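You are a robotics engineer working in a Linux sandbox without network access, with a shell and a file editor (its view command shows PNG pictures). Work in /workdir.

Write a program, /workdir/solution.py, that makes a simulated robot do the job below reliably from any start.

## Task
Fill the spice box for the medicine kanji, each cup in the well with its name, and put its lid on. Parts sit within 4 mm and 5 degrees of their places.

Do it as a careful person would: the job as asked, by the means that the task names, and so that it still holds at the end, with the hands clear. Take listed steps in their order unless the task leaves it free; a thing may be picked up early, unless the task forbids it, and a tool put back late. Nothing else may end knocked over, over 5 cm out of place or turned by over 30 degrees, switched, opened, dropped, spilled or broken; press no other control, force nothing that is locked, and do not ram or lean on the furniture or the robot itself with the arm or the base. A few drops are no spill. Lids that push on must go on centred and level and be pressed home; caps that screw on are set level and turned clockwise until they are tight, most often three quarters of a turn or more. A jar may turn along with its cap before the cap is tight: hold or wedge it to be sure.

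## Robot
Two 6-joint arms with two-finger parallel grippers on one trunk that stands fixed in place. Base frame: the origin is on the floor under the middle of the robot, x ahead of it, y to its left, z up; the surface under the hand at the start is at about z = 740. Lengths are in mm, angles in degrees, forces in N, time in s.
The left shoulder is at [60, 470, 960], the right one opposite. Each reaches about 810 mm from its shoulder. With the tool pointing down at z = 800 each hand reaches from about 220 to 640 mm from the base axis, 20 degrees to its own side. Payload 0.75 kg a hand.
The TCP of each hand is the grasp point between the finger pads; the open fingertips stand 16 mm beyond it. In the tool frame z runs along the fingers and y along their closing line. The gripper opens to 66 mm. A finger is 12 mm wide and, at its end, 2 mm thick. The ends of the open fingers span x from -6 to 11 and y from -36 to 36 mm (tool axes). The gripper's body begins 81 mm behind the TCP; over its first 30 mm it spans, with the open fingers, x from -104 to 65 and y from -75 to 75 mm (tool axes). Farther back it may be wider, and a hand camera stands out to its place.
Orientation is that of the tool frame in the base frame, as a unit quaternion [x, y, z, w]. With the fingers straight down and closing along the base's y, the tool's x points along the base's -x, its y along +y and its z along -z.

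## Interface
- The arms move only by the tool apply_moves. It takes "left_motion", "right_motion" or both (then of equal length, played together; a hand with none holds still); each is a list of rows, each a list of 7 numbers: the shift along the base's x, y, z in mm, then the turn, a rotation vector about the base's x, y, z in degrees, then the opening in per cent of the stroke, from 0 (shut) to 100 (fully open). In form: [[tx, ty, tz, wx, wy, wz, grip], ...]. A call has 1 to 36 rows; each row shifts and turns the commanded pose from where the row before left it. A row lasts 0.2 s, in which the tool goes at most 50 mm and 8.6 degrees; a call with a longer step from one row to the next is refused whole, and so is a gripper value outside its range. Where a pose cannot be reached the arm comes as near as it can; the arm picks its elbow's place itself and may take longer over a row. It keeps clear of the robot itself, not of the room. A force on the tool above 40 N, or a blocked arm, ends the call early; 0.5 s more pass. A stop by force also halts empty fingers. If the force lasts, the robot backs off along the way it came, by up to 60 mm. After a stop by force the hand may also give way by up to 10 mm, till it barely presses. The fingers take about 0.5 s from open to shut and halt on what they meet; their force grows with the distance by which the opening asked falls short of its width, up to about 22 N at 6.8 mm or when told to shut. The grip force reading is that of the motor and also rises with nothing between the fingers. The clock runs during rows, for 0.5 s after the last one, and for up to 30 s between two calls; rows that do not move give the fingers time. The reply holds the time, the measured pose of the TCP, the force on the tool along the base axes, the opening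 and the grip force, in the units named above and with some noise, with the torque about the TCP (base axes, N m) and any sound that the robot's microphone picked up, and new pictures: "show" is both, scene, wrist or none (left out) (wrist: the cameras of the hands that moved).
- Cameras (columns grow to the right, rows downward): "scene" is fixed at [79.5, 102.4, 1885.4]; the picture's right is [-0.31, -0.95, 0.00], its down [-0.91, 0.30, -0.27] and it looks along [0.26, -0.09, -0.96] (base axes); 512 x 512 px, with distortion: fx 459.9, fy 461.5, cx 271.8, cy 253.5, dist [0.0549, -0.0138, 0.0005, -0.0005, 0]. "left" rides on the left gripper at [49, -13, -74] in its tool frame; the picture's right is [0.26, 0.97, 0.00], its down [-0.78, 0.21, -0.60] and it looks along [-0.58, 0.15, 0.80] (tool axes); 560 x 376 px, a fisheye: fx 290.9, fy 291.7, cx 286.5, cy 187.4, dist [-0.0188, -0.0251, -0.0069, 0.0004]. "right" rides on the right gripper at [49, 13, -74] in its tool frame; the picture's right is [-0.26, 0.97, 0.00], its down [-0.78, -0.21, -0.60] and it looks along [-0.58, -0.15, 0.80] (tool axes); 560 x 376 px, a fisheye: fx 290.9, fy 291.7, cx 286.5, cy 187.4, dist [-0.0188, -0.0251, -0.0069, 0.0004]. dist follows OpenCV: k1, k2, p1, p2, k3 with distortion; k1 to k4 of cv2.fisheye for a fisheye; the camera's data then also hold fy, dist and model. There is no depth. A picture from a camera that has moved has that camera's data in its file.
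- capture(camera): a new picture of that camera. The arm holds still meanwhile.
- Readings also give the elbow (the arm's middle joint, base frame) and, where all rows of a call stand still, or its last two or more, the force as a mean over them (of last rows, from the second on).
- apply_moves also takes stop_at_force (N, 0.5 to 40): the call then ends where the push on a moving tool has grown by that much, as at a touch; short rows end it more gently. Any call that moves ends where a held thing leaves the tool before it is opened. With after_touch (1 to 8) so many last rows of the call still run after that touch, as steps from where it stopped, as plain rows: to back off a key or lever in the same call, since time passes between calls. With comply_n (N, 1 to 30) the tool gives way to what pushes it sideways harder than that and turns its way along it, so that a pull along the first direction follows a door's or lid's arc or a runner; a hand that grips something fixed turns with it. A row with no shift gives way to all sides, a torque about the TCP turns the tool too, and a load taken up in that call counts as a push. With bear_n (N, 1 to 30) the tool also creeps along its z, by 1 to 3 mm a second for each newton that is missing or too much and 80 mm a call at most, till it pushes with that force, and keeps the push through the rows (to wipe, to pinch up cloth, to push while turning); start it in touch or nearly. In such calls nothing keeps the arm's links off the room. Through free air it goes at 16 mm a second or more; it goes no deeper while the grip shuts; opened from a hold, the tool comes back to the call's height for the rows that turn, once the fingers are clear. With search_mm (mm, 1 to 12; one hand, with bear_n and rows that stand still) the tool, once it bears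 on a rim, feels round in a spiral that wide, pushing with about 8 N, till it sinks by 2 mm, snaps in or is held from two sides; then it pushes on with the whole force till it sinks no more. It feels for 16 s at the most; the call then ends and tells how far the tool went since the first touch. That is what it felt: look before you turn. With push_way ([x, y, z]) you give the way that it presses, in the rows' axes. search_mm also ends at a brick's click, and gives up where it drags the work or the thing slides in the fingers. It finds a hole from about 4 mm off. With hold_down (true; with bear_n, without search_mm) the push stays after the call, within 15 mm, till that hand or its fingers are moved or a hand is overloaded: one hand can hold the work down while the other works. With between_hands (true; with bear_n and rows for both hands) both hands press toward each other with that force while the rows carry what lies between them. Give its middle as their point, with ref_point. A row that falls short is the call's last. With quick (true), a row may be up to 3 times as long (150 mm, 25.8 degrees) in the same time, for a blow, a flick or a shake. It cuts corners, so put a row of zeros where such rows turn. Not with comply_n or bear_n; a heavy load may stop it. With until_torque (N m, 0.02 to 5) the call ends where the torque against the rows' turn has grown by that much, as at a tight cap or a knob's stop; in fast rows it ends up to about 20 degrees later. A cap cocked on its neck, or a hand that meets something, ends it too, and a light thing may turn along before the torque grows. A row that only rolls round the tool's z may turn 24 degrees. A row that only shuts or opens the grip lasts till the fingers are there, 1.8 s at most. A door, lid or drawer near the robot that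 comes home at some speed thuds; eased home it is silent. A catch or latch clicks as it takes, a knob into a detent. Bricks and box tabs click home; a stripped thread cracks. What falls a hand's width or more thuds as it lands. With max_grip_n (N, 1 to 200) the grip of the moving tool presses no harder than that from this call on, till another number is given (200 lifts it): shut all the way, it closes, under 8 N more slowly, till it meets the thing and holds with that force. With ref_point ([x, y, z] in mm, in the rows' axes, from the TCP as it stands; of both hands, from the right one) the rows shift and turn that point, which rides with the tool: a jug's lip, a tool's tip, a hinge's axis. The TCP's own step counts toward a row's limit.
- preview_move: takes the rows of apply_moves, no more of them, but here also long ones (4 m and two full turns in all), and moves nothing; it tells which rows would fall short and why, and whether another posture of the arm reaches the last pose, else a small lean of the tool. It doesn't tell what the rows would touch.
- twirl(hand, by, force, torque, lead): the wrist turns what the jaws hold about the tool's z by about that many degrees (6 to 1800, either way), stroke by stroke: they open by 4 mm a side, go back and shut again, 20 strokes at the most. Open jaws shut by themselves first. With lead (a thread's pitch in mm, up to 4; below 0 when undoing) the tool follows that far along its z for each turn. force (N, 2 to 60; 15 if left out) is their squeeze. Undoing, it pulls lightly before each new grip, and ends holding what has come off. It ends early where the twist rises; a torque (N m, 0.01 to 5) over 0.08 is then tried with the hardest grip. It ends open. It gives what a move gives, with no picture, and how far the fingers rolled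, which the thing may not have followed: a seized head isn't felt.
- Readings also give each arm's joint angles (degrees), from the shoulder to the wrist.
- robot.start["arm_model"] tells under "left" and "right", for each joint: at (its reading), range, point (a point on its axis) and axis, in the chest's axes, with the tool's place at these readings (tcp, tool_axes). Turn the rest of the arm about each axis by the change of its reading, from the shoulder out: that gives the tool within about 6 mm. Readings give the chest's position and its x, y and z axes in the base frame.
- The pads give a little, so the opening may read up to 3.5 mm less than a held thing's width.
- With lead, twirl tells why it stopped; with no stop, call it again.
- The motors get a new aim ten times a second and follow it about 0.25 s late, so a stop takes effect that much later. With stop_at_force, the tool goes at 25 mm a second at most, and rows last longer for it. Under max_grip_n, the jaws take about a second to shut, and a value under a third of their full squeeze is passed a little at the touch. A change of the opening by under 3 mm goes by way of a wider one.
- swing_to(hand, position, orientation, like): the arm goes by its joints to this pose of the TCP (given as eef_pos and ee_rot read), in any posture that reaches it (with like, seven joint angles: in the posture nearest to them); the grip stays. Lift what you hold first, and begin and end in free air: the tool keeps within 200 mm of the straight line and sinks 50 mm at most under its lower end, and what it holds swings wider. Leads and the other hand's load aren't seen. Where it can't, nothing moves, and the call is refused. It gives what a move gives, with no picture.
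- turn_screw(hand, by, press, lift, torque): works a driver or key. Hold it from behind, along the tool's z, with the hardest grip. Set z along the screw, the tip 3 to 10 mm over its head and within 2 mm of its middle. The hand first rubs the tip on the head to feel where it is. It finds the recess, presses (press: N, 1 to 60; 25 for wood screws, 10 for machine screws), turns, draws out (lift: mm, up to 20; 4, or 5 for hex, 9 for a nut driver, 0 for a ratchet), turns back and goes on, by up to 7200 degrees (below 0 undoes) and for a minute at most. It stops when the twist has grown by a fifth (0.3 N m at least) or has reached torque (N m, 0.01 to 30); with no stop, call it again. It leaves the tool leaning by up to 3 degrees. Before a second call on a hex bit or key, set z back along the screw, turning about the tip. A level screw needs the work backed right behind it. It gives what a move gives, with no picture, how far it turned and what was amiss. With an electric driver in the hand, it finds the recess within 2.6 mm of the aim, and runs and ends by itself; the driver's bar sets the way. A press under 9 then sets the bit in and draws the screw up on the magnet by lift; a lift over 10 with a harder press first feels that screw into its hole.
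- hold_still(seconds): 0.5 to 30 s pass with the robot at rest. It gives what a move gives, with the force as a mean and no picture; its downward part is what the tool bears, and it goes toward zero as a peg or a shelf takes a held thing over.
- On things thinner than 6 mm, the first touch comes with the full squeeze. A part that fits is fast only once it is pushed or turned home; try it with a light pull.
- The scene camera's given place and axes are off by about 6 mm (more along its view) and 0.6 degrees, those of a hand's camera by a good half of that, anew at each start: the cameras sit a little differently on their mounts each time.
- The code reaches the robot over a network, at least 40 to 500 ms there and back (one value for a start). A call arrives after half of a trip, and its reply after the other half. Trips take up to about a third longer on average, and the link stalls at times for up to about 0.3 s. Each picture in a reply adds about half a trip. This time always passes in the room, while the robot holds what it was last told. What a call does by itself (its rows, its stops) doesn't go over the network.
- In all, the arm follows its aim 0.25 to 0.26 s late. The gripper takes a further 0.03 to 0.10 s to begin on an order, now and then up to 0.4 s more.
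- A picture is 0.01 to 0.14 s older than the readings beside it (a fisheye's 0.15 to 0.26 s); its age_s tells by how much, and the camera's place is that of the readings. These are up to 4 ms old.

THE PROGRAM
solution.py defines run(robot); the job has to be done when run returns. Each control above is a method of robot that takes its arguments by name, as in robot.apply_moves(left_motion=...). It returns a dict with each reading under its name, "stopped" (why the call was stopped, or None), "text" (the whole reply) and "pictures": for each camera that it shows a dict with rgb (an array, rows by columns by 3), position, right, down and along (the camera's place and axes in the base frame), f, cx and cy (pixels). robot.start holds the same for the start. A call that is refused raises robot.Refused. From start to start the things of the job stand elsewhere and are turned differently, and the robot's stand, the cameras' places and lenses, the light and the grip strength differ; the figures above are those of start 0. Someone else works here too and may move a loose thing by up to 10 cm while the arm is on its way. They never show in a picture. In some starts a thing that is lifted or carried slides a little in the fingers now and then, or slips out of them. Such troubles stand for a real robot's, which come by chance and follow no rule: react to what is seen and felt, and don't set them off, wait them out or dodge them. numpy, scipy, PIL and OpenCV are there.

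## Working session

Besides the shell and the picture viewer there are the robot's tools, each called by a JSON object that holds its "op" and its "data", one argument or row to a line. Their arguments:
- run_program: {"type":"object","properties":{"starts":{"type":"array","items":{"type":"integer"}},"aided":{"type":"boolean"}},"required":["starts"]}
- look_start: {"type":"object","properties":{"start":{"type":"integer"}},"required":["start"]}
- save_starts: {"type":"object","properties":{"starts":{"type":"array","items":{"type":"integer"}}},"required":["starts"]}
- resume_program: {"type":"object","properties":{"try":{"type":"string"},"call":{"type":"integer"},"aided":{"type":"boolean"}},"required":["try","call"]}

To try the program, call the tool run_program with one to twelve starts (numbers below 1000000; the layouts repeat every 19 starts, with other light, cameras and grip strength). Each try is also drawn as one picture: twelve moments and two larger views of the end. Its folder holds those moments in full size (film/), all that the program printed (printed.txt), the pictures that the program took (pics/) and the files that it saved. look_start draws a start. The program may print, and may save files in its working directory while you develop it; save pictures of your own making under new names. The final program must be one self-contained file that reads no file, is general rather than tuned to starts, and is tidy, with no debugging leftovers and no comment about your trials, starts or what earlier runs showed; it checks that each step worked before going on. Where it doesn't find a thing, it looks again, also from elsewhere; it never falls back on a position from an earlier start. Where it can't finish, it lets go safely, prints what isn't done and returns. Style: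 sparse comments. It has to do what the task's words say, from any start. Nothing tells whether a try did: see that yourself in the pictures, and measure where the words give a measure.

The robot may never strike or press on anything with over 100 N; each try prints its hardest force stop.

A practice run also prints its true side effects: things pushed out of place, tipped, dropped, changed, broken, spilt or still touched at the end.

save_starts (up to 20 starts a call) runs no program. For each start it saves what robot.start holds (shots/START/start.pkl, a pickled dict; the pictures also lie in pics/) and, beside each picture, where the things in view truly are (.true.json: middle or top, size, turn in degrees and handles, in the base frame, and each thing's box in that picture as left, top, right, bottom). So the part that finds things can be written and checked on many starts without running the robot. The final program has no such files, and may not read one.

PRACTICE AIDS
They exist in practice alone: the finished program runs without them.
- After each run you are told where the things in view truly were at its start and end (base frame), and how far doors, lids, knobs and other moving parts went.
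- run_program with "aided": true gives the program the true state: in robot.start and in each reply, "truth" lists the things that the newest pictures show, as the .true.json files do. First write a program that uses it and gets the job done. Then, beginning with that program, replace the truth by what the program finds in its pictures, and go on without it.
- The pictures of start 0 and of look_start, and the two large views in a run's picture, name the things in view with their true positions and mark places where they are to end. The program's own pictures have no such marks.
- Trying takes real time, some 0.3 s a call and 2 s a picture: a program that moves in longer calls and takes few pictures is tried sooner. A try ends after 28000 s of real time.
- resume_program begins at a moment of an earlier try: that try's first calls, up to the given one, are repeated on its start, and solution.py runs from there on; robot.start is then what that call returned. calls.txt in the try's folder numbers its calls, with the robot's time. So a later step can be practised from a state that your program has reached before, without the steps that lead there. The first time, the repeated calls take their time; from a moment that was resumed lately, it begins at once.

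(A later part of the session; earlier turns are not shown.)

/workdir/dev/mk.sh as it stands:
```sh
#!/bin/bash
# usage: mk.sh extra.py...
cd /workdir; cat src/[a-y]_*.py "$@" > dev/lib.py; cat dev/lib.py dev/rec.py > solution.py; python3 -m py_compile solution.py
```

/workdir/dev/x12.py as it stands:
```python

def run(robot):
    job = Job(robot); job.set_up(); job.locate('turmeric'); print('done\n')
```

```bash
cd /workdir; cat solution.py | sed -n 1010,1560p
```

```text
    def overlook(self, arm):
        self.use(arm)
        views = []
        for bearing, radius in ((-45, 470), (-28, 490), (-12, 490), (4, 460), (5, 290), (-25, 270), (-55, 290)):
            pos = at_height(arm.shoulder + turn(UP * bearing * arm.side) @ [radius, 0, 0], TABLE + 250)
            views.append(arm.look(*arm.route(pos, hand_rot(bearing * arm.side, -12))))
        return views

    def survey(self, views):
        cups = []
        for cup in spot_cups(views, self.box):
            known = [other for other in self.cups.values() if norm(other.top - cup.top) < 15 and other.studied]
            if known:
                cup.costs, cup.studied = known[0].costs, True
            if known or all(norm(place - cup.top) > 15 for place in self.empty_places):
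                cups.append(cup)
        self.rename(cups)
        self.flat = flat_places(views + self.table_views, self.tops())
        self.front = min([self.box[0] - BOX_R + CUP_R] + [top[0] for top in self.tops()])

    def locate(self, name):
        views = []
        for arm in self.arms:
            views += self.overlook(arm)
            self.survey(views)
            if name in self.cups:
                return
        self.rescue(name)

    def see_cup(self, name, view, half):
        cup = self.cups[name]
        fit = search_cup(view, cup.top, half)
        if fit.quality < 0.6 or abs(fit.pos[2] - cup.top[2]) > 12:
            self.lost_at = self.cups.pop(name).top
            self.empty_places.append(self.lost_at)
            raise Trouble(f"the {name} cup is not where it was")
        cup.top = fit.pos

    def identify(self, name, view):
        cup = self.cups[name]
        costs = close_costs(view, cup.top)
        cup.costs, cup.studied = cup.costs / 2 + costs, True
        cup.costs -= min(map(cup.cost, self.names_left()))
        self.rename(list(self.cups.values()))
        if self.cups.get(name) is not cup:
            raise Trouble(f"this is not the {name} cup")

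    # Moving the cups

    def facing(self, arm, point, lean, others):
        """The hand's turn at a cup's place that leaves the fingers most room; None if it is out of reach."""
        widest = 40 if point[0] > BODY_FRONT + 90 else 110
        swings = np.arange(-widest, widest + 1, 5)
        rots = [hand_rot(arm.bearing(point) + swing, lean) for swing in swings]
        fingers = point + np.array([[42 * rot[:, 1], -42 * rot[:, 1]] for rot in rots])
        gaps = norm((fingers[:, :, None] - np.reshape(others, (-1, 3)))[..., :2]) - CUP_R
        costs = np.clip(16 - gaps, 0, None).sum((1, 2)) + (swings / 15) ** 2
        costs += [3 * max(15 - body_gap(point, rot), 0) for rot in rots]
        return next((rots[i] for i in costs.argsort() if arm.reaches(point, rots[i])), None)

    def plan(self, cup, start, end):
        """An arm that can take a cup from start to end at one lean, and the hand's turn at both."""
        others = self.tops(cup) + [self.well(index) for index in self.filled]
        for lean, arm in product((12, 15, 8, 18, 4, 21, 0, 24, 27), self.arms):
            first = self.facing(arm, at_height(start, CUP_TOP), lean, others)
            last = None if first is None else self.facing(arm, at_height(end, CUP_TOP), lean, others)
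            if last is not None:
                return arm, first, last
        return None

    def free_places(self, but=None):
        """Flat places for a cup, with the room to spare at each."""
        places, room = self.flat
        margin = np.minimum(room - 4, norm((places - self.box)[:, :2]) - BOX_R - CUP_R - 15)
        margin = np.minimum(margin, places[:, 0] - max(BODY_FRONT + 100, self.front - 25))
        for top in self.tops(but):
            margin = np.minimum(margin, norm((places - top)[:, :2]) - 2 * CUP_R - 17)
        return places[margin > 0], margin[margin > 0]

    def relay_place(self, cup, goal):
        """A free place that a cup can be taken to: one from which it can go on to goal, or else one nearer to it."""
        places, margin = self.free_places(cup)
        far = np.max([norm((places - arm.shoulder)[:, :2]) for arm in self.arms], 0)
        tried, nearest = [cup.top], None
        for place in places[np.argsort(0.1 * np.maximum(far - 590, 0) - np.minimum(margin, 15))]:
            if norm((place - tried)[:, :2]).min() < 22:
                continue
            tried.append(place)
            if self.plan(cup, cup.top, place):
                if self.plan(cup, place, goal):
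                    return place
                if norm(place - goal) < norm((cup.top if nearest is None else nearest) - goal):
                    nearest = place
        return nearest

    def pick(self, arm, name, rot):
        """Take a cup by its top; returns its pose in the hand."""
        self.use(arm)
        cup = self.cups[name]
        view = arm.look(*arm.route(cup.top - rot @ (arm.camera + 150 * turn([0, -24, 0])[:, 2]), rot))
        self.see_cup(name, view, 32)
        self.identify(name, view)
        sink = PINCH_DEPTH * UP + rot @ PINCH
        self.see_cup(name, arm.hover(cup.top - sink, rot, 37), 12)
        arm.come_down(cup.top - sink, rot)
        if norm(arm.pos - cup.top + sink) > 5:
            raise Trouble(f"the hand did not get round the {name} cup")
        self.lost_at = self.cups.pop(name).top
        arm.set_grip(0)
        if not 42 < arm.width < 53:
            raise Trouble(f"the {name} cup was not gripped")
        held, home = ((cup.top - arm.pos) @ arm.rot * [1, 0, 1], arm.rot.T), cup.top - CUP_H * UP
        self.put_back = lambda: self.set_down(arm, name, cup, held, home, rot)
        return held

    def see_held(self, arm, view, held):
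        """The held cup's pose in the hand, or None."""
        def fit_from(slide, tip):
            rot = turn(tip * arm.rot[:, 1]) @ arm.rot @ held[1]
            pos = arm.pos + arm.rot @ held[0] - slide * UP + PINCH_DEPTH * (rot - arm.rot @ held[1])[:, 2]
            return view.fit(cup_edges, pos, rot, [2, 2, 3, 2, 2, 0.1], (10, 7, 5, 3, 2, 2), 100)

        fit = fit_from(0, 0)
        if fit.quality < 0.66:
            fit = best_of(fit_from(slide, tip) for slide in (0, 5, 10, 15) for tip in (-20, -10, 0, 10, 20))
        now = (fit.pos - arm.pos) @ arm.rot, arm.rot.T @ fit.rot
        view.hide(cylinder(fit.pos, CUP_R + 1, CUP_H, fit.rot))
        return now if fit.quality > 0.5 else None

    def let_go(self, arm):
        arm.set_grip(2 * CUP_R + 8)
        arm.move((arm.pos + 35 * UP, arm.rot), step=10, still=0)
        arm.grip, self.put_back = 100.0, None

    def set_down(self, arm, name, cup, held, place, rot):
        held = self.see_held(arm, arm.look(*arm.route(at_height(hand_for(place, rot, held), CLEAR), rot)), held) or held
        rot = upright(rot, held)
        goal = hand_for(place, rot, held)
        arm.move((arm.above(goal, rot, 25), rot), step=15)
        arm.move((arm.above(goal, rot, 8), rot), step=12)
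        arm.move((goal - 6 * UP, rot), step=4)
        cup.top = at_height(arm.pos + arm.rot @ held[0], place[2] + CUP_H)
        self.cups[name] = cup
        self.let_go(arm)

    def insert(self, arm, index, held, rot):
        def hand_at(depth):
            return hand_for(self.well(index) - depth * UP, rot, held)

        def depth():
            return (hand_at(0) - arm.pos)[2]

        aside = at_height(hand_at(0), CLEAR) - unit(at_height(rot[:, 2] - rot[:, 0], 0)) * (110 * norm(rot[:2, 2]) + 5)
        view = arm.look(*arm.route(*arm.swung((aside, rot), 7.5 * arm.side)))
        held = self.see_held(arm, view, held)
        if not held:
            raise Trouble("the cup does not sit well in the hand")
        if not self.track_box(view, 110) or arm.spare_reach(at_height(hand_at(0), CLEAR), rot) < 3:
            raise Trouble("the box is not where it was")
        for _ in range(4):
            rot = upright(rot, held)
            view = arm.hover(hand_at(-2), rot, 25)
            held = self.see_held(arm, view, held) or held
            if not self.track_box(view) and not self.track_box(view, 110):
                raise Trouble("the box is not where it was")
            if norm((hand_at(0) - arm.pos)[:2]) > 20:
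                arm.move((at_height(arm.pos, CLEAR), rot))
                continue
            arm.come_down(hand_at(-2), rot)
            arm.move((hand_at(9), rot), step=4)
            if depth() < 5:
                ring = circle(hand_at(depth()), 2.0, 8)[:, :3]
                arm.move(*[(pos, rot) for pos in ring], (hand_at(depth()), rot))
            if depth() >= 5:
                break
            arm.move((arm.pos + 45 * UP, rot), step=10)
        else:
            raise Trouble("the cup did not go into its well")
        room = hand_at(0)[2] - 20.5 - self.well(index)[2]
        arm.move((hand_at(min(room, WELL_DEPTH + 2)), rot), step=4)
        self.let_go(arm)
        if not self.check_seat(arm, index):
            self.lost_at = self.well(index)
            raise Trouble("the cup does not sit in its well")

    def check_seat(self, arm, index):
        for swing in (0, 30):
            view = arm.look(*arm.route(*arm.viewpoint(self.well(index), swing, 5, 190)))
            self.filled[index] = WELLS[index] + SEATED * UP
            self.track_box(view, 110)
            fit = view.fit(rim_edges, self.well(index) + SEATED * UP, np.eye(3), [2, 2, 2, 1, 1, 0.1], (5, 3, 2, 2))
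            off = (fit.pos - self.box) @ self.box_rot - self.filled[index]
            if fit.quality > 0.55 and norm(off[:2]) < 3.5 and off[2] < 5:
                self.filled[index], self.empty_places = self.filled[index] + at_height(off, 0), []
                return True
            del self.filled[index]
        return False

    def bring_cup(self, index):
        """One leg of a cup's way: into its well or, where no arm reaches both, to a place between the arms."""
        name = ORDER[index]
        if not self.box_seen:
            self.find_box()
        if name not in self.cups:
            return self.locate(name)
        cup = self.cups[name]
        plan = self.plan(cup, cup.top, self.well(index))
        if plan:
            arm, first, last = plan
            return self.insert(arm, index, self.pick(arm, name, first), last)
        place = self.relay_place(cup, self.well(index))
        if place is None:
            del self.cups[name]
            raise Trouble(f"no way was found to bring the {name} cup to the box")
        arm, first, last = self.plan(cup, cup.top, place)
        self.set_down(arm, name, cup, self.pick(arm, name, first), place, last)

    # A cup that has fallen

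    def nearest_arm(self, point):
        return min(self.arms, key=lambda arm: norm((point - arm.shoulder)[:2]) - 60 * (arm is self.active))

    def look_round(self, site, spread, distance):
        """Look for a stray cup from three sides, with the known cups left out."""
        arm, views = self.nearest_arm(site), []
        self.use(arm)
        for swing, lean in ((-spread, 10), (0, -15), (spread, 10)):
            view = arm.look(*arm.route(*arm.viewpoint(site, swing, lean, distance, 28)))
            tops = self.tops() + [self.box + self.box_rot @ top for top in self.filled.values()]
            for top, fit in [(top, search_cup(view, top, 12)) for top in tops]:
                height = CUP_H if norm((top - self.box)[:2]) > BOX_R else SEATED
                view.hide(cylinder(fit.pos if fit.quality > 0.5 else top, CUP_R + 1, height), 2)
            views.append(view)
        found = find_stray(views, site, self.box, self.box_rot)
        return found

    def search_stray(self, name):
        """Search outwards from where the cup was lost; a doubtful find is looked at again."""
        def within_sight(point):
            return np.clip(point, [270, -500, CUP_TOP - 20], [620, 700, CUP_TOP + 20])

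        sites = level_grid(np.array([445.0, 100.0 - 65 * self.vain_searches, 0]), (135, 540), 135).reshape(-1, 3)
        sites = sorted([self.lost_at, *sites], key=lambda site: norm((site - self.lost_at)[:2]))
        for site in sites:
            merit, middle, axis = self.look_round(within_sight(at_height(site, 0)), 45, 215)
            if 0.57 < merit < 0.95:
                first = middle
                merit, middle, axis = self.look_round(within_sight(first), 60, 195)
                merit += 0.27 if norm(middle - first) < 20 else 0.13
            if merit >= 0.95:
                return middle, axis
        self.vain_searches, self.empty_places = self.vain_searches + 1, []
        raise (Trouble if self.vain_searches < 2 else GiveUp)(f"the {name} cup was not found")

    def crowding(self, pos, rot):
        """How deep the open hand would reach into the things round it."""
        points = HAND[:, :3] @ rot.T + pos
        things = [np.r_[top, CUP_R] for top in self.tops()] + [np.r_[self.box, BOX_R], np.r_[pos[:2], TABLE + 5, 1000]]
        things = np.array(things + [np.r_[self.box + self.box_rot @ top, CUP_R] for top in self.filled.values()])
        gaps = points[:, None] - things[:, :3]
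        depth = np.minimum(things[:, 3] + 2 - norm(gaps[..., :2]), 4 - gaps[..., 2])
        depth = np.maximum(depth.max(1), points[:, 0] - max(BACK + 60, pos[0] + 50))
        return np.maximum(depth, 0) @ HAND[:, 3] + max(15 - body_gap(pos, rot), 0)

    def plan_rescue(self, middle, axis):
        """A grip across a tipped cup from which a lean of the hand brings it near enough to upright."""
        tilt, options = tilt_of(axis), []
        for arm in self.arms:
            towards = (heading(axis) - arm.bearing(middle) + 180) % 360 - 180
            swings = [np.clip(towards, -160, 160)] if tilt > 8 else range(-105, 106, 15)
            rolls = range(-24, 25, 8) if tilt > 8 else [0]
            for swing, lean, roll in product(swings, range(-30, 26, 5), rolls):
                rot = turn(roll * axis) @ hand_rot(arm.bearing(middle) + swing, lean)
                if not arm.reaches(middle, rot):
                    continue
                left = tilt + lean - 45
                cost = (max(left, 0) / 10) ** 2 + 30 * (left > 36) + ((tilt + lean) / 40) ** 2 + (lean / 30) ** 2
                cost += abs(towards - swing) / 5 * (tilt > 8) + abs(swing) / 100 + abs(roll) / 2
                for ahead, aside in product((-8, 0, 8, 13), (-9, -5, 0, 5, 9)):
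                    offset = ahead * axis + aside * rot[:, 1] - rot @ PINCH
                    extra = self.crowding(middle + offset, rot) + abs(ahead - 3) / 8 + abs(aside) / 5
                    options.append((cost + extra, arm, offset, rot))
        if not options:
            raise Trouble("the fallen cup is out of reach")
        return min(options, key=lambda option: option[0])[1:]

    def rescue(self, name):
        middle, axis = self.search_stray(name)
        self.lost_at, index = middle, ORDER.index(name)
        if norm(middle - self.well(index) - (SEATED - CUP_H / 2) * UP) < 8 and self.check_seat(self.active, index):
            return
        arm, offset, rot = self.plan_rescue(middle, axis)
        self.use(arm)
        back = unit(UP - rot[2, 1] * rot[:, 1])
        arm.move(*arm.route(middle + offset + 75 * back, rot))
        view = arm.look((middle + offset + 55 * back, rot), step=10)
        starts = level_grid(middle, 10, 2.5).reshape(-1, 3)
        fit = best_of(fit_stray(view, start, axis, self.box, (3, 3, 2, 3, 3, 3)) for start in starts)
        if fit.quality < 0.4:
            raise Trouble(f"the fallen {name} cup is not where it was")
        goal = fit.pos + offset
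        arm.move((goal + 40 * back, rot), step=8)
        arm.come_down(goal, rot)
        if arm.pos[2] - goal[2] > 8:
            raise Trouble(f"the hand did not get round the fallen {name} cup")
        arm.set_grip(0)
        if not 42 < arm.width < 55:
            raise Trouble(f"the fallen {name} cup was not gripped")
        held = (fit.pos - arm.pos) @ arm.rot * [1, 0, 1], unit(axis @ arm.rot * [1, 0, 1])
        self.put_back = lambda: self.stand_up(arm, name, *held)
        self.stand_up(arm, name, *held)

    def stand_up(self, arm, name, middle, axis):
        """Set the held cup on a free place, so near to upright that it settles on its foot."""
        lean = np.clip(np.degrees(np.arctan2(-axis[0], -axis[2])), -10, 45)
        places, margins = self.free_places()
        options = []
        for place, margin in list(zip(places, margins))[::len(places) // 300 + 1]:
            for swing in (-110, -90, -70, 70, 90, 110) if lean > 15 else (-30, 0, 30):
                rot = hand_rot(arm.bearing(place) + swing, lean)
                up = rot @ axis
                pos = place + resting_height(up) * UP + at_height(up, 0) * CUP_H * 0.6 - rot @ middle
                if arm.reaches(pos, rot):
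                    cost = abs(norm((place - arm.shoulder)[:2]) - 450) / 40 + norm(pos - arm.pos) / 150
                    cost += abs(swing) / 100 + self.crowding(pos, rot) - 0.3 * min(margin, 25)
                    options.append((cost, place, pos, rot))
        if not options:
            raise Trouble("there is no free place for the cup")
        _, place, pos, rot = min(options, key=lambda option: option[0])
        arm.move((at_height(arm.pos, max(arm.pos[2] + 40, CLEAR + 20)), arm.rot), step=20, still=0)
        arm.move(*arm.route(at_height(pos, CLEAR + 20), rot), (pos + 25 * UP, rot))
        arm.move((pos + 8 * UP, rot), step=8)
        arm.move((pos - 5 * UP, rot), step=4)
        arm.set_grip(OPEN)
        self.put_back, self.empty_places = None, []
        self.cups[name] = Cup(place + CUP_H * UP, np.zeros(len(SPICES)))
        arm.move((arm.pos + 40 * UP, rot), step=10)

    # The lid

    def see_lid(self, view, guesses, least=0.6):
        fit = search_lid(view, guesses)
        return fit if fit.quality > least else None

    def lid_guesses(self, spot, half):
        """The lid lies on the table or, once it has been moved, maybe on the box or leaning against it."""
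        guesses = [(at_height(spot, TABLE), np.eye(3), half, 1)]
        if self.lid_home is not None:
            guesses += [(self.box + rise * UP, np.eye(3), 100, 4) for rise in (-STEP_H, 10)]
            guesses += [(self.box + turn(UP * way) @ [out, 0, rise], tipped(tilt, way), 45, 5)
                        for way in range(0, 360, 30) for out, rise, tilt in ((110, -6, 20), (180, -20, 12))]
        return guesses

    def find_lid(self):
        arm = self.right
        self.use(arm)
        spots = [arm.shoulder + turn(UP * bearing) @ [400, 0, 0] for bearing in (12, -15, 35)]
        if self.lid_home is not None:
            spots = [self.lost_at, self.box] + spots + [self.box + [-60, 130, 0]]
        for spot in spots:
            view = arm.look(*arm.route(*arm.viewpoint(at_height(spot, BOX_TOP), 0, -10, 310, 28)))
            lid = self.see_lid(view, self.lid_guesses(spot, 230))
            if lid:
                view = arm.look(*arm.route(*arm.viewpoint(lid.pos + KNOB, 0, 5, 200)))
                lid = (self.see_lid(view, [(lid.pos, lid.rot, 20, 3)])
                       or self.see_lid(view, self.lid_guesses(lid.pos, 110)))
            if lid:
                return lid
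        raise Trouble("the lid was not found")

    def lid_lean(self, lid):
        """The least lean of the hand that lets it carry the lid between here and the box."""
        arm = self.right
        for lean in range(5, 30, 2):
            ends = [(at_height(point, BOX_TOP + LID_CARRY + KNOB[2]), hand_rot(arm.bearing(point), lean))
                    for point in (lid.pos, self.box)]
            if all(arm.spare_reach(*end) > 35 for end in ends):
                return lean
        raise Trouble("the lid or the box is out of reach")

    def take_lid(self, lid, flat):
        """Take the lid by its knob. Returns where it hangs in the hand, and the hand's lean that keeps it level."""
        arm, lean = self.right, self.lid_lean(lid)
        self.lost_at = lid.pos
        pos, tilt = (at_height(lid.pos, TABLE), np.eye(3)) if flat else lid[:2]
        rot = tilt @ hand_rot(arm.bearing(pos), lean)
        offset = tilt @ KNOB - rot @ KNOB_PINCH
        arm.move(*arm.route(arm.above(pos + offset, rot, 90), rot), still=0)
        lid = self.see_lid(arm.hover(pos + offset, rot, 55), [(pos, tilt, 20, 1 if flat else 2)], 0.47)
        if not lid:
            raise Trouble("the lid is not where it was")
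        if flat:
            pos = at_height(lid.pos, np.clip(lid.pos[2], TABLE - 2, TABLE + 3))
        else:
            pos = lid.pos + (lid.rot - tilt) @ KNOB + UP
        arm.come_down(pos + offset, rot)
        arm.set_grip(0)
        if not 22 < arm.width < 32 or norm(arm.pos - pos - offset) > 7:
            raise Trouble("the lid's knob was not gripped")
        held = ((at_height(pos, TABLE) if flat else pos) - arm.pos) @ arm.rot * [1, 0, 1]
        self.put_back = lambda: self.lay_lid_down(held, lean)
        return held, lean

    def carry_lid(self, place, held, lean, depth):
        """Lower the lid's rim to depth under place, or till it rests. Returns the hand's place for depth 0."""
        arm, rot = self.right, hand_rot(self.right.bearing(place), lean)
        goal, height = place - rot @ held, BOX_TOP + LID_CARRY - (rot @ held)[2]
        lifted = at_height(arm.pos, max(height, arm.pos[2] + 30))
        arm.move((lifted, arm.rot), (lifted, hand_rot(arm.bearing(lifted), lean)),
                 (arm.above(goal, rot, height - goal[2]), rot), (arm.above(goal, rot, 40), rot), step=25)
        if arm.come_down(goal + 3 * UP, rot):
            arm.move((goal - depth * UP, rot), step=4)
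        return goal

    def leave_lid(self):
        arm = self.right
        arm.set_grip(OPEN)
        self.put_back, self.lost_at = None, arm.pos
        arm.move((arm.pos + 50 * UP, arm.rot), step=15)

    def lay_lid_down(self, held, lean):
        self.carry_lid(self.lid_home, held, lean, 8)
        self.leave_lid()

    def press_lid_on(self, held, lean):
        arm = self.right
        goal = self.carry_lid(self.box, held, lean, STEP_H + 6)
        arm.drive([], still=6, bear_n=10, push_way=[0, 0, -1])
        # The knob may have slid in the fingers, so the hand's height tells only of a plain miss.
        if arm.pos[2] > goal[2] + 8:
            raise Trouble("the lid does not go down on the box")
        self.leave_lid()

    def lid_sits(self):
        """Whether the lid is centred, level and down on the box, as seen from two sides."""
        arm, seat, fits = self.right, at_height(self.box, BOX_TOP - STEP_H), []
        for swing in (-40, 40):
            view = arm.look(*arm.route(*arm.viewpoint(self.box + 20 * UP, swing, 15, 230)))
            fits.append(self.see_lid(view, [(seat, np.eye(3), 20, 3)]))
        if not any(fits):
            return False
        lid = best_of(filter(None, fits))
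        return norm((lid.pos - seat)[:2]) < 5 and lid.pos[2] < seat[2] + 1.5 and tilt_of(lid.rot[:, 2]) < 1.6

    def cover(self):
        lid = self.find_lid()
        if lid.pos[2] > TABLE + 10:
            return self.lay_lid_down(*self.take_lid(lid, False))
        if self.lid_home is None:
            self.lid_home = at_height(lid.pos, TABLE)
        self.find_box()
        self.press_lid_on(*self.take_lid(lid, True))
        self.covered = self.lid_sits()


def run(robot):
    job = Job(robot)
    try:
        job.persist(job.set_up, lambda: job.box_seen, 4, "the box was not made out")
        for index, name in enumerate(ORDER):
            job.persist(lambda: job.bring_cup(index), lambda: index in job.filled, 12,
                        f"the {name} cup is not in its well")
        job.persist(job.cover, lambda: job.covered, 8, "the lid does not sit on the box")
        print("The box is filled and its lid is on.")
    except GiveUp as reason:
        left = [f"the {name} cup" for name in ORDER[len(job.filled):]] + ["the lid"]
        print(f"Stopped: {reason}. Not in place: {', '.join(left)}.")
    attempt(job.use, None)
```

```bash
cd /workdir; for f in dev/u74.py dev/u77.py dev/u76.py dev/ld.py dev/rec.py dev/ed.py dev/chk.py dev/sum.sh; do echo "--- $f"; cat $f; done; ls runs | tail -5; ls runs/041*
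```

```text
--- dev/u74.py
from ld import *
R=Run('runs/039_start109'); arm=R.arms['right']
idx=[i for i,(n,k,r) in enumerate(R.log) if i and r.get('pictures')]; shots=[R.shot(i,'right') for i in idx]
print(idx,[(k['score'].round(2),k['pos']) for i,k in R.tagged('glimpse')])
print(arm.find_mount(shots),arm.mount_shift); near=at_height(R.tagged('glimpse')[-1][1]['pos'],BOX_TOP); sightings=[]; ims=[]
for shot in shots:
    view=arm.view(shot); _,pos,rot=search_box(view,near,30,pitches=(0,) if sightings else(-4,-2,0,2,4))
    fit=view.fit(box_edges,pos,rot,[15]*3+[6]*3,(10,8,6,4,3,2,2),100); sightings.append(arm.sighting(shot,fit)); near,facing,worst=arm.calibrate(sightings)
    print(round(fit.quality,2),fit.pos,turned(fit.rot@level(fit.rot).T),round(worst,1),arm.offsets,shot.picture.get('age_s'))
    im=bgr(view); e=box_edges((view.pos-fit.pos)@fit.rot); draw(im,view,e[:,:3]@fit.rot.T+fit.pos); ims.append(im[:250,100:480])
for k in range(6):
    arm.offsets=np.zeros(6); print('without',k,round(arm.calibrate(sightings[:k]+sightings[k+1:])[2],1),arm.offsets)
cv2.imwrite('v/a.png',np.vstack([np.hstack(ims[:3]),np.hstack(ims[3:])]))
--- dev/u77.py
from ld import *
R=Run('runs/040_start109'); arm=R.arms['right']
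for h in('left','right'):
    a=R.arms[h]; H=[]
    for i,k in R.tagged('held'):
        if k['arm']==h: R.shot(i,h); H.append((k['fit'][0]-a.pos)@a.rot-k['before'][0]*[1,0,1])
    print(h,np.median(H,0),len(H))
print([l.strip() for l in open('runs/040_start109/out.txt') if 'lid' in l or ' met' in l])
cal=[i for i,kk in R.tagged('cal') if kk['arm']=='right']; shots=[R.shot(i,'right') for i in [cal[0]-1]+cal]
light=np.sort([s.picture['rgb'].max(2) for s in shots],0)[-2:].mean(0)
arm.offsets=np.zeros(6); v=arm.view(shots[0]); pos,rot=arm.forward(shots[0].joints)[:2]
im=cv2.resize(np.dstack([light]*3).astype(np.uint8),None,fx=2,fy=2); draw(im,v,finger_edges(OPEN)[:,:3]@rot.T+pos,s=2); cv2.imwrite('v/a.png',im[100:700])
--- dev/u76.py
from ld import *
res=pickle.load(open('dev/sights.pkl','rb'))
def cal(arm,S,mode):
    def misses(x):
        rows=[]; e=x[9:]
        for joints,pos,rot,W in S:
            off=x[:6].copy(); mr=arm.mount_rot; ms=arm.mount_shift
            if mode=='mount': mr=turn(e*0.5)@mr
            if mode=='shift': arm.mount_shift=ms+2*e
            if mode=='gain': off+=e*0.02*(joints-S[0][0])
            if mode=='gain1': off[0]+=e[0]*0.02*(joints-S[0][0])[0]
            if mode=='gainw': off[3:]+=e*0.02*(joints-S[0][0])[3:]
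            ch,sh=arm.camera_error(joints,off,mr); arm.mount_shift=ms; p,r=ch@pos+sh,ch@rot
            if mode=='tilt': p=turn([e[0]*0.5,e[1]*0.5,0])@(p-arm.shoulder)+arm.shoulder+e[2]*3*UP; r=turn([e[0]*0.5,e[1]*0.5,0])@r
            w=np.round((heading(r[:,0])-x[8])/60); rows.append(W@np.r_[p-at_height(x[6:8],BOX_TOP),turned(r@turn(-UP*(x[8]+60*w)))])
        return np.concatenate(rows+[x[:6]/[0.8,0.8,0.8,2,2,3],e])
    n={'':0,'mount':3,'shift':3,'gain':6,'gain1':1,'gainw':3,'tilt':3}[mode]
    ch,sh=arm.camera_error(S[0][0],arm.offsets,arm.mount_rot); p,r=ch@S[0][1]+sh,ch@S[0][2]
    f=least_squares(misses,np.r_[arm.offsets,p[:2],heading(r[:,0]),np.zeros(n)],max_nfev=15)
    return abs(f.fun[:6*len(S)]).max(),2*f.cost,f.x[9:],f.fun[:6*len(S)].reshape(-1,6)
for mode in('','mount','shift','gain','gain1','gainw','tilt'):
    r=[cal(a,S,mode) for d,h,a,S,_ in res]; i=[k for k,x in enumerate(res) if '109' in x[0] and x[1]=='right'][0]
    print('%6s'%mode,'worst med %.1f max %.1f chi med %.0f'%(np.median([x[0] for x in r]),max(x[0] for x in r),np.median([x[1] for x in r])),'| 109: %.1f %.0f'%r[i][:2],r[i][2],'| mean',np.mean([x[2] for x in r],0),'sd',np.std([x[2] for x in r],0))
    if not mode: print(r[i][3].round(1))
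--- dev/ld.py
import sys; sys.path.insert(0,'/workdir/dev')
from lib import *; from mont import mont; import pickle,types,time
np.set_printoptions(precision=2,suppress=True,linewidth=200)
def bgr(v):
    im=v.rgb if hasattr(v,'rgb') else v['rgb']
    return np.ascontiguousarray(im[...,::-1]).astype(np.uint8)
def flip(im): return np.ascontiguousarray(im[::-1,::-1])
def draw(im,v,P,col=(0,255,0),s=1):
    for u in v.project(P[:,:3]): cv2.circle(im,tuple(np.round(((u+0.5)*s-0.5)*16).astype(int).tolist()),10,col,-1,cv2.LINE_AA,4)
class Run:
    def __init__(s,d):
        s.log,s.notes=pickle.load(open(d+'/log.pkl','rb')); s.arms={}; s.cal={}
        for h in('left','right'):
            a=Arm(types.SimpleNamespace(start=s.log[0][2]),h); a.drive=lambda *x,**k:True; s.arms[h]=a
        for i,tag,k in s.notes:
            if tag=='calibrated':
                a=s.arms[k['arm']]; a.offsets,a.mount_shift,a.mount_rot=k['offsets'].copy(),k['mount_shift'],k['mount_rot'];a.cast=k.get('cast',np.ones(3)); s.cal[k['arm']]=k
    def truth(s,i):
        T={}
        for n,k,r in s.log[:i+1]:
            if isinstance(r,dict): T.update({t['name']:t for t in r.get('truth',[])})
        return T
    def untwist(s):
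        b=np.array(s.truth(3)['spice box']['centre'])
        for h,k in s.cal.items():
            a=s.arms[h]; d=a.bearing(b)-a.bearing(k['box']); a.offsets[0]+=d*a.axes[0][2]
            k['box']=turn(UP*d)@(k['box']-a.shoulder)+a.shoulder; k['yaw']+=d
    def view(s,i,h=None):
        r=s.log[i][2]; h=h or [c for c in r['pictures'] if c!='scene'][0]; return s.arms[h].view(s.shot(i,h))
    def shot(s,i,h):
        r=s.log[i][2]; a=s.arms[h]; a.read(r); return Shot(r['pictures'][h],a.joints,a.width)
    def tagged(s,tag): return [(i,k) for i,t,k in s.notes if t==tag]
import lib
lib.note=lambda *a,**k:None
--- dev/rec.py


class _Rec:
    def __init__(s, robot):
        s._r = robot; s.start = robot.start; s.Refused = robot.Refused; s.log = [('start', {}, robot.start)]
    def __getattr__(s, n):
        f = getattr(s._r, n)
        def g(**k):
            r = f(**k); s.log.append((n, k, r)); return r
        return g
_run = run
_NOTES = []
def note(tag, **k):
    import copy
    _NOTES.append((len(_REC.log) - 1, tag, copy.deepcopy(k)))
def run(robot):
    import pickle, sys, traceback
    global _REC
    _REC = _Rec(robot); out = sys.stdout; sys.stdout = open('out.txt', 'w')
    try: _run(_REC)
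    except Exception: traceback.print_exc(file=out); traceback.print_exc(file=sys.stdout)
    finally:
        sys.stdout.close(); sys.stdout = out
        pickle.dump((_REC.log, _NOTES), open('log.pkl', 'wb'))
        print(open('out.txt').read().strip().split('\n')[-1][:60])
--- dev/ed.py
def sub(f,a,b):
    f='/workdir/src/'+f; s=open(f).read(); assert s.count(a)==1,(f,a,s.count(a)); open(f,'w').write(s.replace(a,b))
def between(f,a,b,new):
    f='/workdir/src/'+f; s=open(f).read(); i=s.index(a); j=s.index(b,i) if b else len(s); open(f,'w').write(s[:i]+new+s[j:])
--- dev/chk.py
import sys,glob,cv2,numpy as np
tiles=[]
for d in sorted(glob.glob(f'/workdir/runs/{sys.argv[1]}_start*')):
    fs=sorted(glob.glob(d+'/pics/*_right.png'))
    a=cv2.imread(fs[-4])[:,90:470]; b=cv2.imread(fs[-1])[:,90:470]
    cv2.putText(a,d.split('start')[-1],(5,365),0,0.9,(0,255,255),2); tiles.append(np.hstack([a[:, :],cv2.resize(b,(190,188))[np.r_[0:188,0:188]*0+np.r_[0:188,[187]*188]]]))
while len(tiles)%3: tiles.append(0*tiles[0])
cv2.imwrite('/workdir/v/a.png',np.vstack([np.hstack(tiles[i:i+3]) for i in range(0,len(tiles),3)]))
--- dev/sum.sh
#!/bin/bash
cd /workdir; for f in runs/$1_*/out.txt; do echo "$(dirname $f | cut -d_ -f2): $(grep -v '^ \|^cal\|^box\|^cups\|^[a-z]*$' $f | cut -c1-70 | tr '\n' '|') again $(grep -c '  again' $f) met $(grep -c '  met' $f) wig $(grep -c '  wiggled' $f) stray $(grep -c '  stray \[' $f)"; done
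041_start115
041_start116
041_start117
041_start118
041_start119
runs/041_start113:
calls.txt
film
film.png
pics
printed.txt
solution.py

runs/041_start114:
calls.txt
film
film.png
pics
printed.txt
solution.py

runs/041_start115:
calls.txt
film
film.png
pics
printed.txt
solution.py

runs/041_start116:
calls.txt
film
film.png
pics
printed.txt
solution.py

runs/041_start117:
calls.txt
film
film.png
pics
printed.txt
solution.py

runs/041_start118:
calls.txt
film
film.png
pics
printed.txt
solution.py

runs/041_start119:
calls.txt
film
film.png
pics
printed.txt
solution.py
```

```bash
cd /workdir; python3 dev/chk.py 041; cp v/a.png v/b.png; bash dev/mk.sh dev/x12.py; grep -n "#D" src/e_job.py | head -40
```

```text
60:            note('glimpse', arm=arm.name, score=score, pos=pos)  #D
78:            note('cal', arm=arm.name)  #D
85:            print('cal', arm.name, round(fit.quality, 2), fit.pos)  #D
91:        print('cal', arm.offsets, worst, arm.mount_shift)  #D
121:        print('box', self.box, heading(self.box_rot[:, 0]), angles, matches, 100 * self.left.cast, 100 * self.right.cast)  #D
122:        for arm in self.arms: note('calibrated', arm=arm.name, offsets=arm.offsets, mount_shift=arm.mount_shift, mount_rot=arm.mount_rot, cast=arm.cast, box=self.box, yaw=heading(self.box_rot[:, 0]))  #D
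133:            print('  box searched %.2f %.2f' % (fit.quality, other.quality))  #D
135:        print('  box q %.2f' % fit.quality, fit.pos - self.box, turned(fit.rot @ level(self.box_rot).T), np.sqrt(np.diag(fit.cov))[:3])  #D
136:        note('box', fit=tuple(fit), filled=self.filled, arm=self.active.name)  #D
168:            note('survey', arm=arm.name)  #D
180:        print('cups', {name: (cup.top[:2].round().tolist(), cup.score, round(float(cup.cost(name)))) for name, cup in self.cups.items()}, len(cups))  #D
196:        print('  cup q %.2f' % fit.quality, fit.pos - cup.top, fit.pos[2].round(1), turned(fit.rot))  #D
197:        note('cup', arm=self.active.name, name=name, fit=tuple(fit))  #D
207:        print('  close', costs[list(SPICES).index(name)].round(1), np.sort(costs)[:2], np.sort(cup.costs)[:2])  #D
272:        print('  grasp', (arm.pos - cup.top + sink) @ turn(UP * arm.bearing(arm.pos)))  #D
277:        note('grasped', arm=arm.name, name=name, top=cup.top)  #D
278:        print('  width', arm.width)  #D
295:            print('  held searched')  #D
297:        print('  held q %.2f' % fit.quality, now[0], now[0] - held[0], turned(now[1] @ held[1].T), arm.width)  #D
298:        note('held', arm=arm.name, fit=tuple(fit), before=held)  #D
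314:        print('  set down', arm.pos - goal)  #D
342:            note('hover', arm=arm.name, index=index, box=self.box, rot=self.box_rot)  #D
344:            B = turn(UP * arm.bearing(arm.pos))  #D
345:            print('  entry', (arm.pos - hand_at(-2)) @ B, turned(arm.rot @ rot.T))  #D
346:            note('entry', arm=arm.name, index=index)  #D
348:            print('  depth', (arm.pos - hand_at(0)) @ B, arm.reply[arm.name + '_contact_force'])  #D
352:                print('  wiggled', (arm.pos - hand_at(0)) @ B, arm.reply[arm.name + '_contact_force'])  #D
360:        print('  bottom', room.round(1), (arm.pos - hand_at(0)) @ B, arm.reply[arm.name + '_contact_force'])  #D
373:            print('  seated q %.2f' % fit.quality, off, turned(fit.rot))  #D
374:            note('seated', arm=arm.name, index=index, fit=tuple(fit))  #D
384:        print(name)  #D
393:            print('  plan', arm.name, tilt_of(-first[:, 2]).round())  #D
396:        print('  relay', place)  #D
401:        print('  plan', arm.name, tilt_of(-first[:, 2]).round())  #D
```

View /workdir/v/b.png

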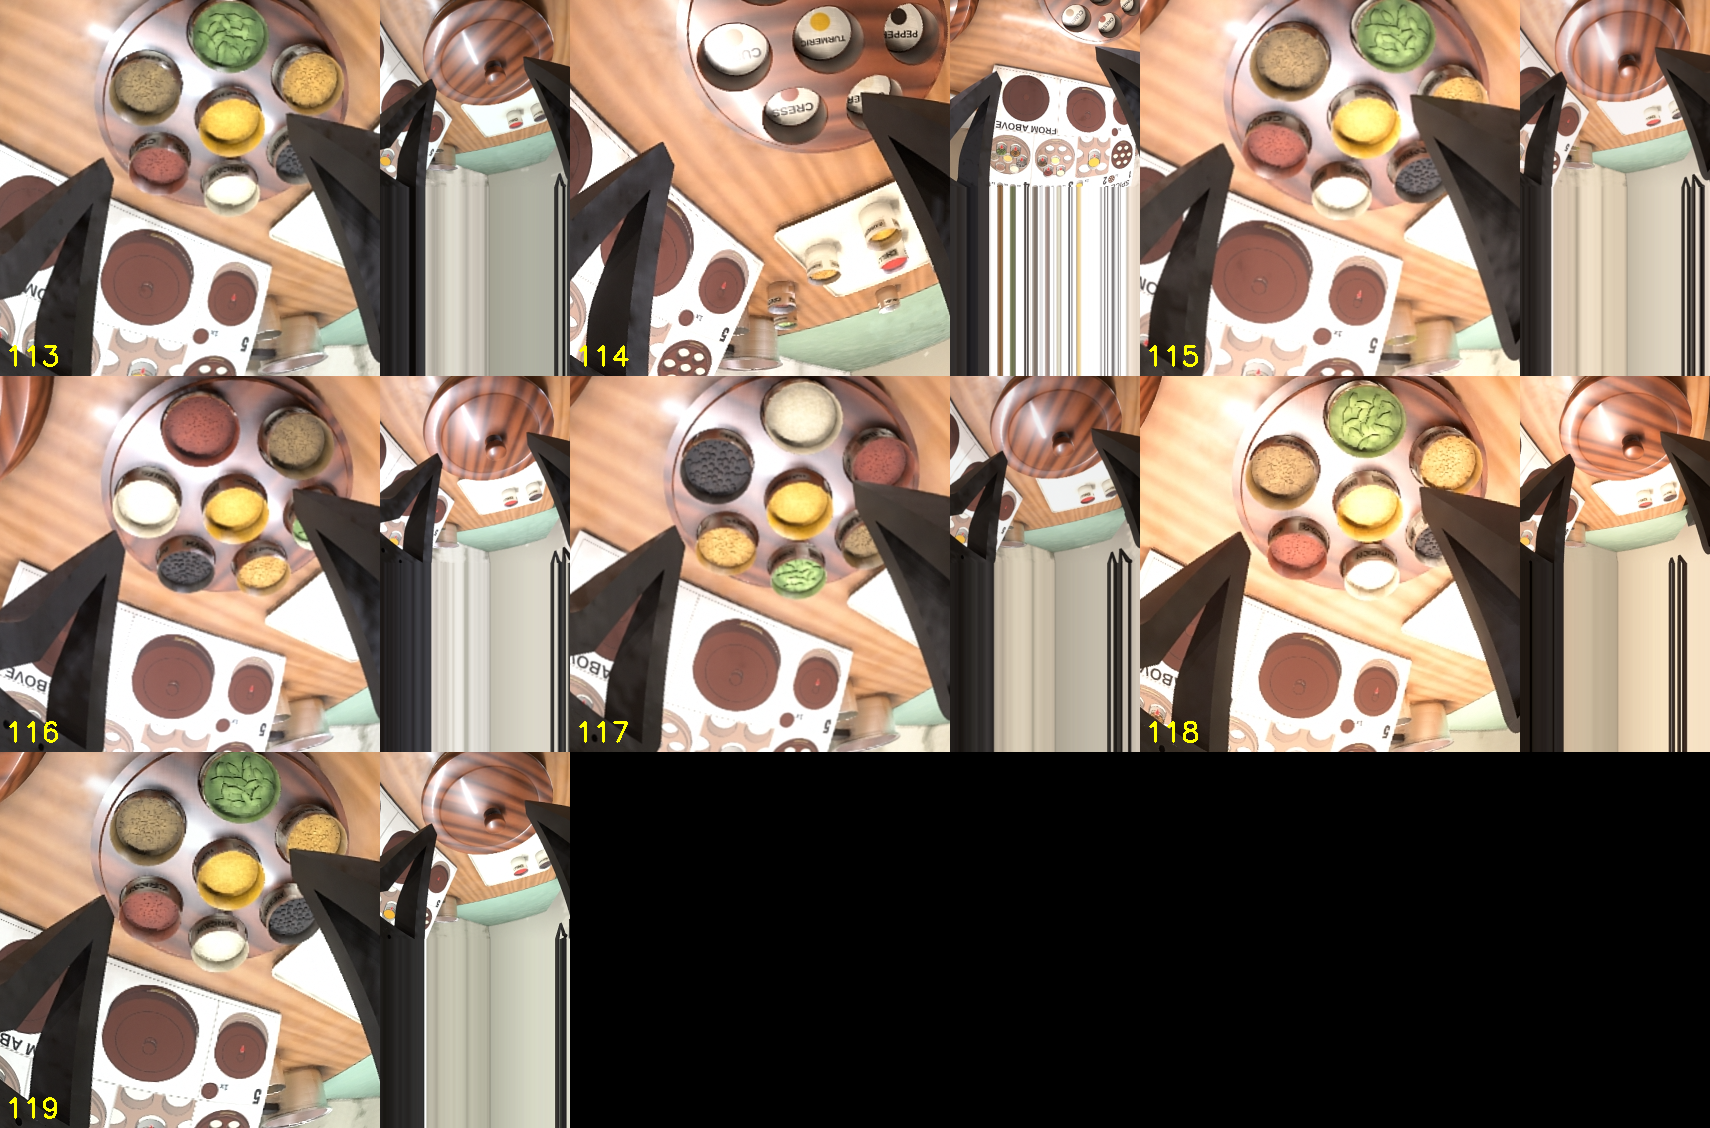

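{"op": "run_program", "data": {
  "starts": [114],
  "aided": true
}}

```text
start 114: the program ran to its end; ended at 17 s after 7 calls; force stops 0; side effects: none; picture: runs/042_start114/film.png
truly, at the start (base frame, mm): spice box middle [368.0, -186.0, 760.0], turned -19.0 degrees; turmeric cup middle [397.0, 65.0, 767.0], turned -93.0 degrees; cumin cup middle [312.0, 235.0, 767.0], turned -100.0 degrees; cress cup middle [604.0, 178.0, 763.0], turned -104.0 degrees; ginger cup middle [439.0, 364.0, 763.0], turned -151.0 degrees; pepper cup middle [287.0, 365.0, 763.0], turned 148.0 degrees; fenugreek cup middle [496.0, 104.0, 767.0], turned 29.0 degrees; cardamom cup middle [645.0, 273.0, 763.0], turned 6.0 degrees; spice box lid middle [441.0, -502.0, 775.0], turned -70.0 degrees; mustard cup middle [312.0, 150.0, 767.0], turned -93.0 degrees; chilli cup middle [397.0, 150.0, 767.0], turned -100.0 degrees; cream tray middle [397.0, 150.0, 745.0], turned -90.0 degrees; leaflet middle [678.0, -128.0, 873.0], turned -89.0 degrees; paste cup middle [697.0, 165.0, 776.0], turned -90.0 degrees
truly, at the end (base frame, mm): spice box middle [368.0, -186.0, 760.0], turned -19.0 degrees; turmeric cup middle [397.0, 65.0, 767.0], turned -93.0 degrees; cumin cup middle [312.0, 235.0, 767.0], turned -100.0 degrees; cress cup middle [604.0, 178.0, 763.0], turned -104.0 degrees; ginger cup middle [439.0, 364.0, 763.0], turned -151.0 degrees; pepper cup middle [287.0, 365.0, 763.0], turned 148.0 degrees; fenugreek cup middle [496.0, 104.0, 767.0], turned 29.0 degrees; cardamom cup middle [645.0, 273.0, 763.0], turned 6.0 degrees; spice box lid middle [441.0, -502.0, 775.0], turned -70.0 degrees; leaflet middle [678.0, -128.0, 873.0], turned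 -89.0 degrees; mustard cup middle [312.0, 150.0, 767.0], turned -93.0 degrees; chilli cup middle [397.0, 150.0, 767.0], turned -100.0 degrees; cream tray middle [397.0, 150.0, 745.0], turned -90.0 degrees
Traceback (most recent call last):
  File "solution.py", line 1561, in run
    try: _run(_REC)
         ~~~~^^^^^^
  File "solution.py", line 1541, in run
    job = Job(robot); job.set_up(); job.locate('turmeric'); print('done\n')
                      ~~~~~~~~~~^^
  File "solution.py", line 960, in set_up
    self.box, rot, right_shots = self.study_box(self.right)
                                 ~~~~~~~~~~~~~~^^^^^^^^^^^^
  File "solution.py", line 954, in study_box
    raise Trouble(f"the {arm.name} camera's pictures of the box do not agree")
<run_path>.Trouble: the right camera's pictures of the box do not agree
<run_path>.Trouble: the right camera's pictures of the box d
```

```bash
cd /workdir; cat runs/042_start114/out.txt | head -20; sed -i 's#runs/039_start109#runs/042_start114#; s/im\[:250,100:480\]/im/' dev/u74.py; python3 dev/u74.py
```

```text
cal right 0.54 [ 423.4508416  -160.64535624  783.01767097]
cal right 0.94 [ 368.15082877 -201.38002456  784.77024404]
cal right 0.9 [ 380.69210672 -180.41243256  777.0583777 ]
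cal right 0.76 [ 370.34002831 -181.25032067  781.51339468]
cal right 0.9 [ 371.59663921 -179.92010677  780.66287701]
cal right 0.67 [ 425.29403352 -135.4460254   778.45648428]
Traceback (most recent call last):
  File "solution.py", line 1561, in run
    try: _run(_REC)
         ~~~~^^^^^^
  File "solution.py", line 1541, in run
    job = Job(robot); job.set_up(); job.locate('turmeric'); print('done\n')
                      ~~~~~~~~~~^^
  File "solution.py", line 960, in set_up
    self.box, rot, right_shots = self.study_box(self.right)
                                 ~~~~~~~~~~~~~~^^^^^^^^^^^^
  File "solution.py", line 954, in study_box
    raise Trouble(f"the {arm.name} camera's pictures of the box do not agree")
<run_path>.Trouble: the right camera's pictures of the box do not agree
[2, 3, 4, 5, 6, 7] [(np.float32(0.49), array([ 420.21, -168.25,  778.56]))]
True [-8.45 -0.48  5.56]
0.54 [ 423.45 -160.65  783.02] [-3.76  0.87  0.06] 0.5 [-0.    0.26 -0.03  1.89 -3.11 -0.53] 0.21
0.93 [ 372.06 -178.62  781.73] [0.74 0.55 0.  ] 21.4 [ -0.65   5.59  -7.06   0.34   4.13 -66.63] 0.211
0.55 [ 372.58 -172.72  766.67] [-1.02 -5.13 -0.11] 24.9 [ -1.94  13.47 -21.5    3.05  11.17 -36.18] 0.208
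0.79 [ 429.67 -164.56  774.53] [-11.51  -6.53  -0.52] 32.6 [ -4.3   16.6  -27.46   0.12  11.87 -21.48] 0.227
0.9 [ 464.71 -161.13  790.39] [-6.55  0.11  0.18] 34.3 [ -5.64  17.99 -29.34  -0.1   12.05 -20.23] 0.236
0.67 [ 495.07 -171.46  778.8 ] [-4.77  0.37  0.09] 34.4 [ -5.49  16.65 -27.44   0.62  12.27 -19.64] 0.223
without 0 43.7 [ -2.89  12.42 -19.79   1.18   7.29 -22.5 ]
without 1 32.8 [ -4.13  16.4  -27.45   0.19  12.66 -15.87]
without 2 29.8 [ -4.    16.34 -26.76   0.85  12.61 -17.58]
without 3 31.0 [ -4.83  16.11 -26.32   1.14  12.19 -22.52]
without 4 31.2 [ -3.85  15.22 -25.34   0.79  11.56 -19.34]
without 5 34.3 [ -5.66  17.99 -29.34  -0.1   12.05 -20.23]
```

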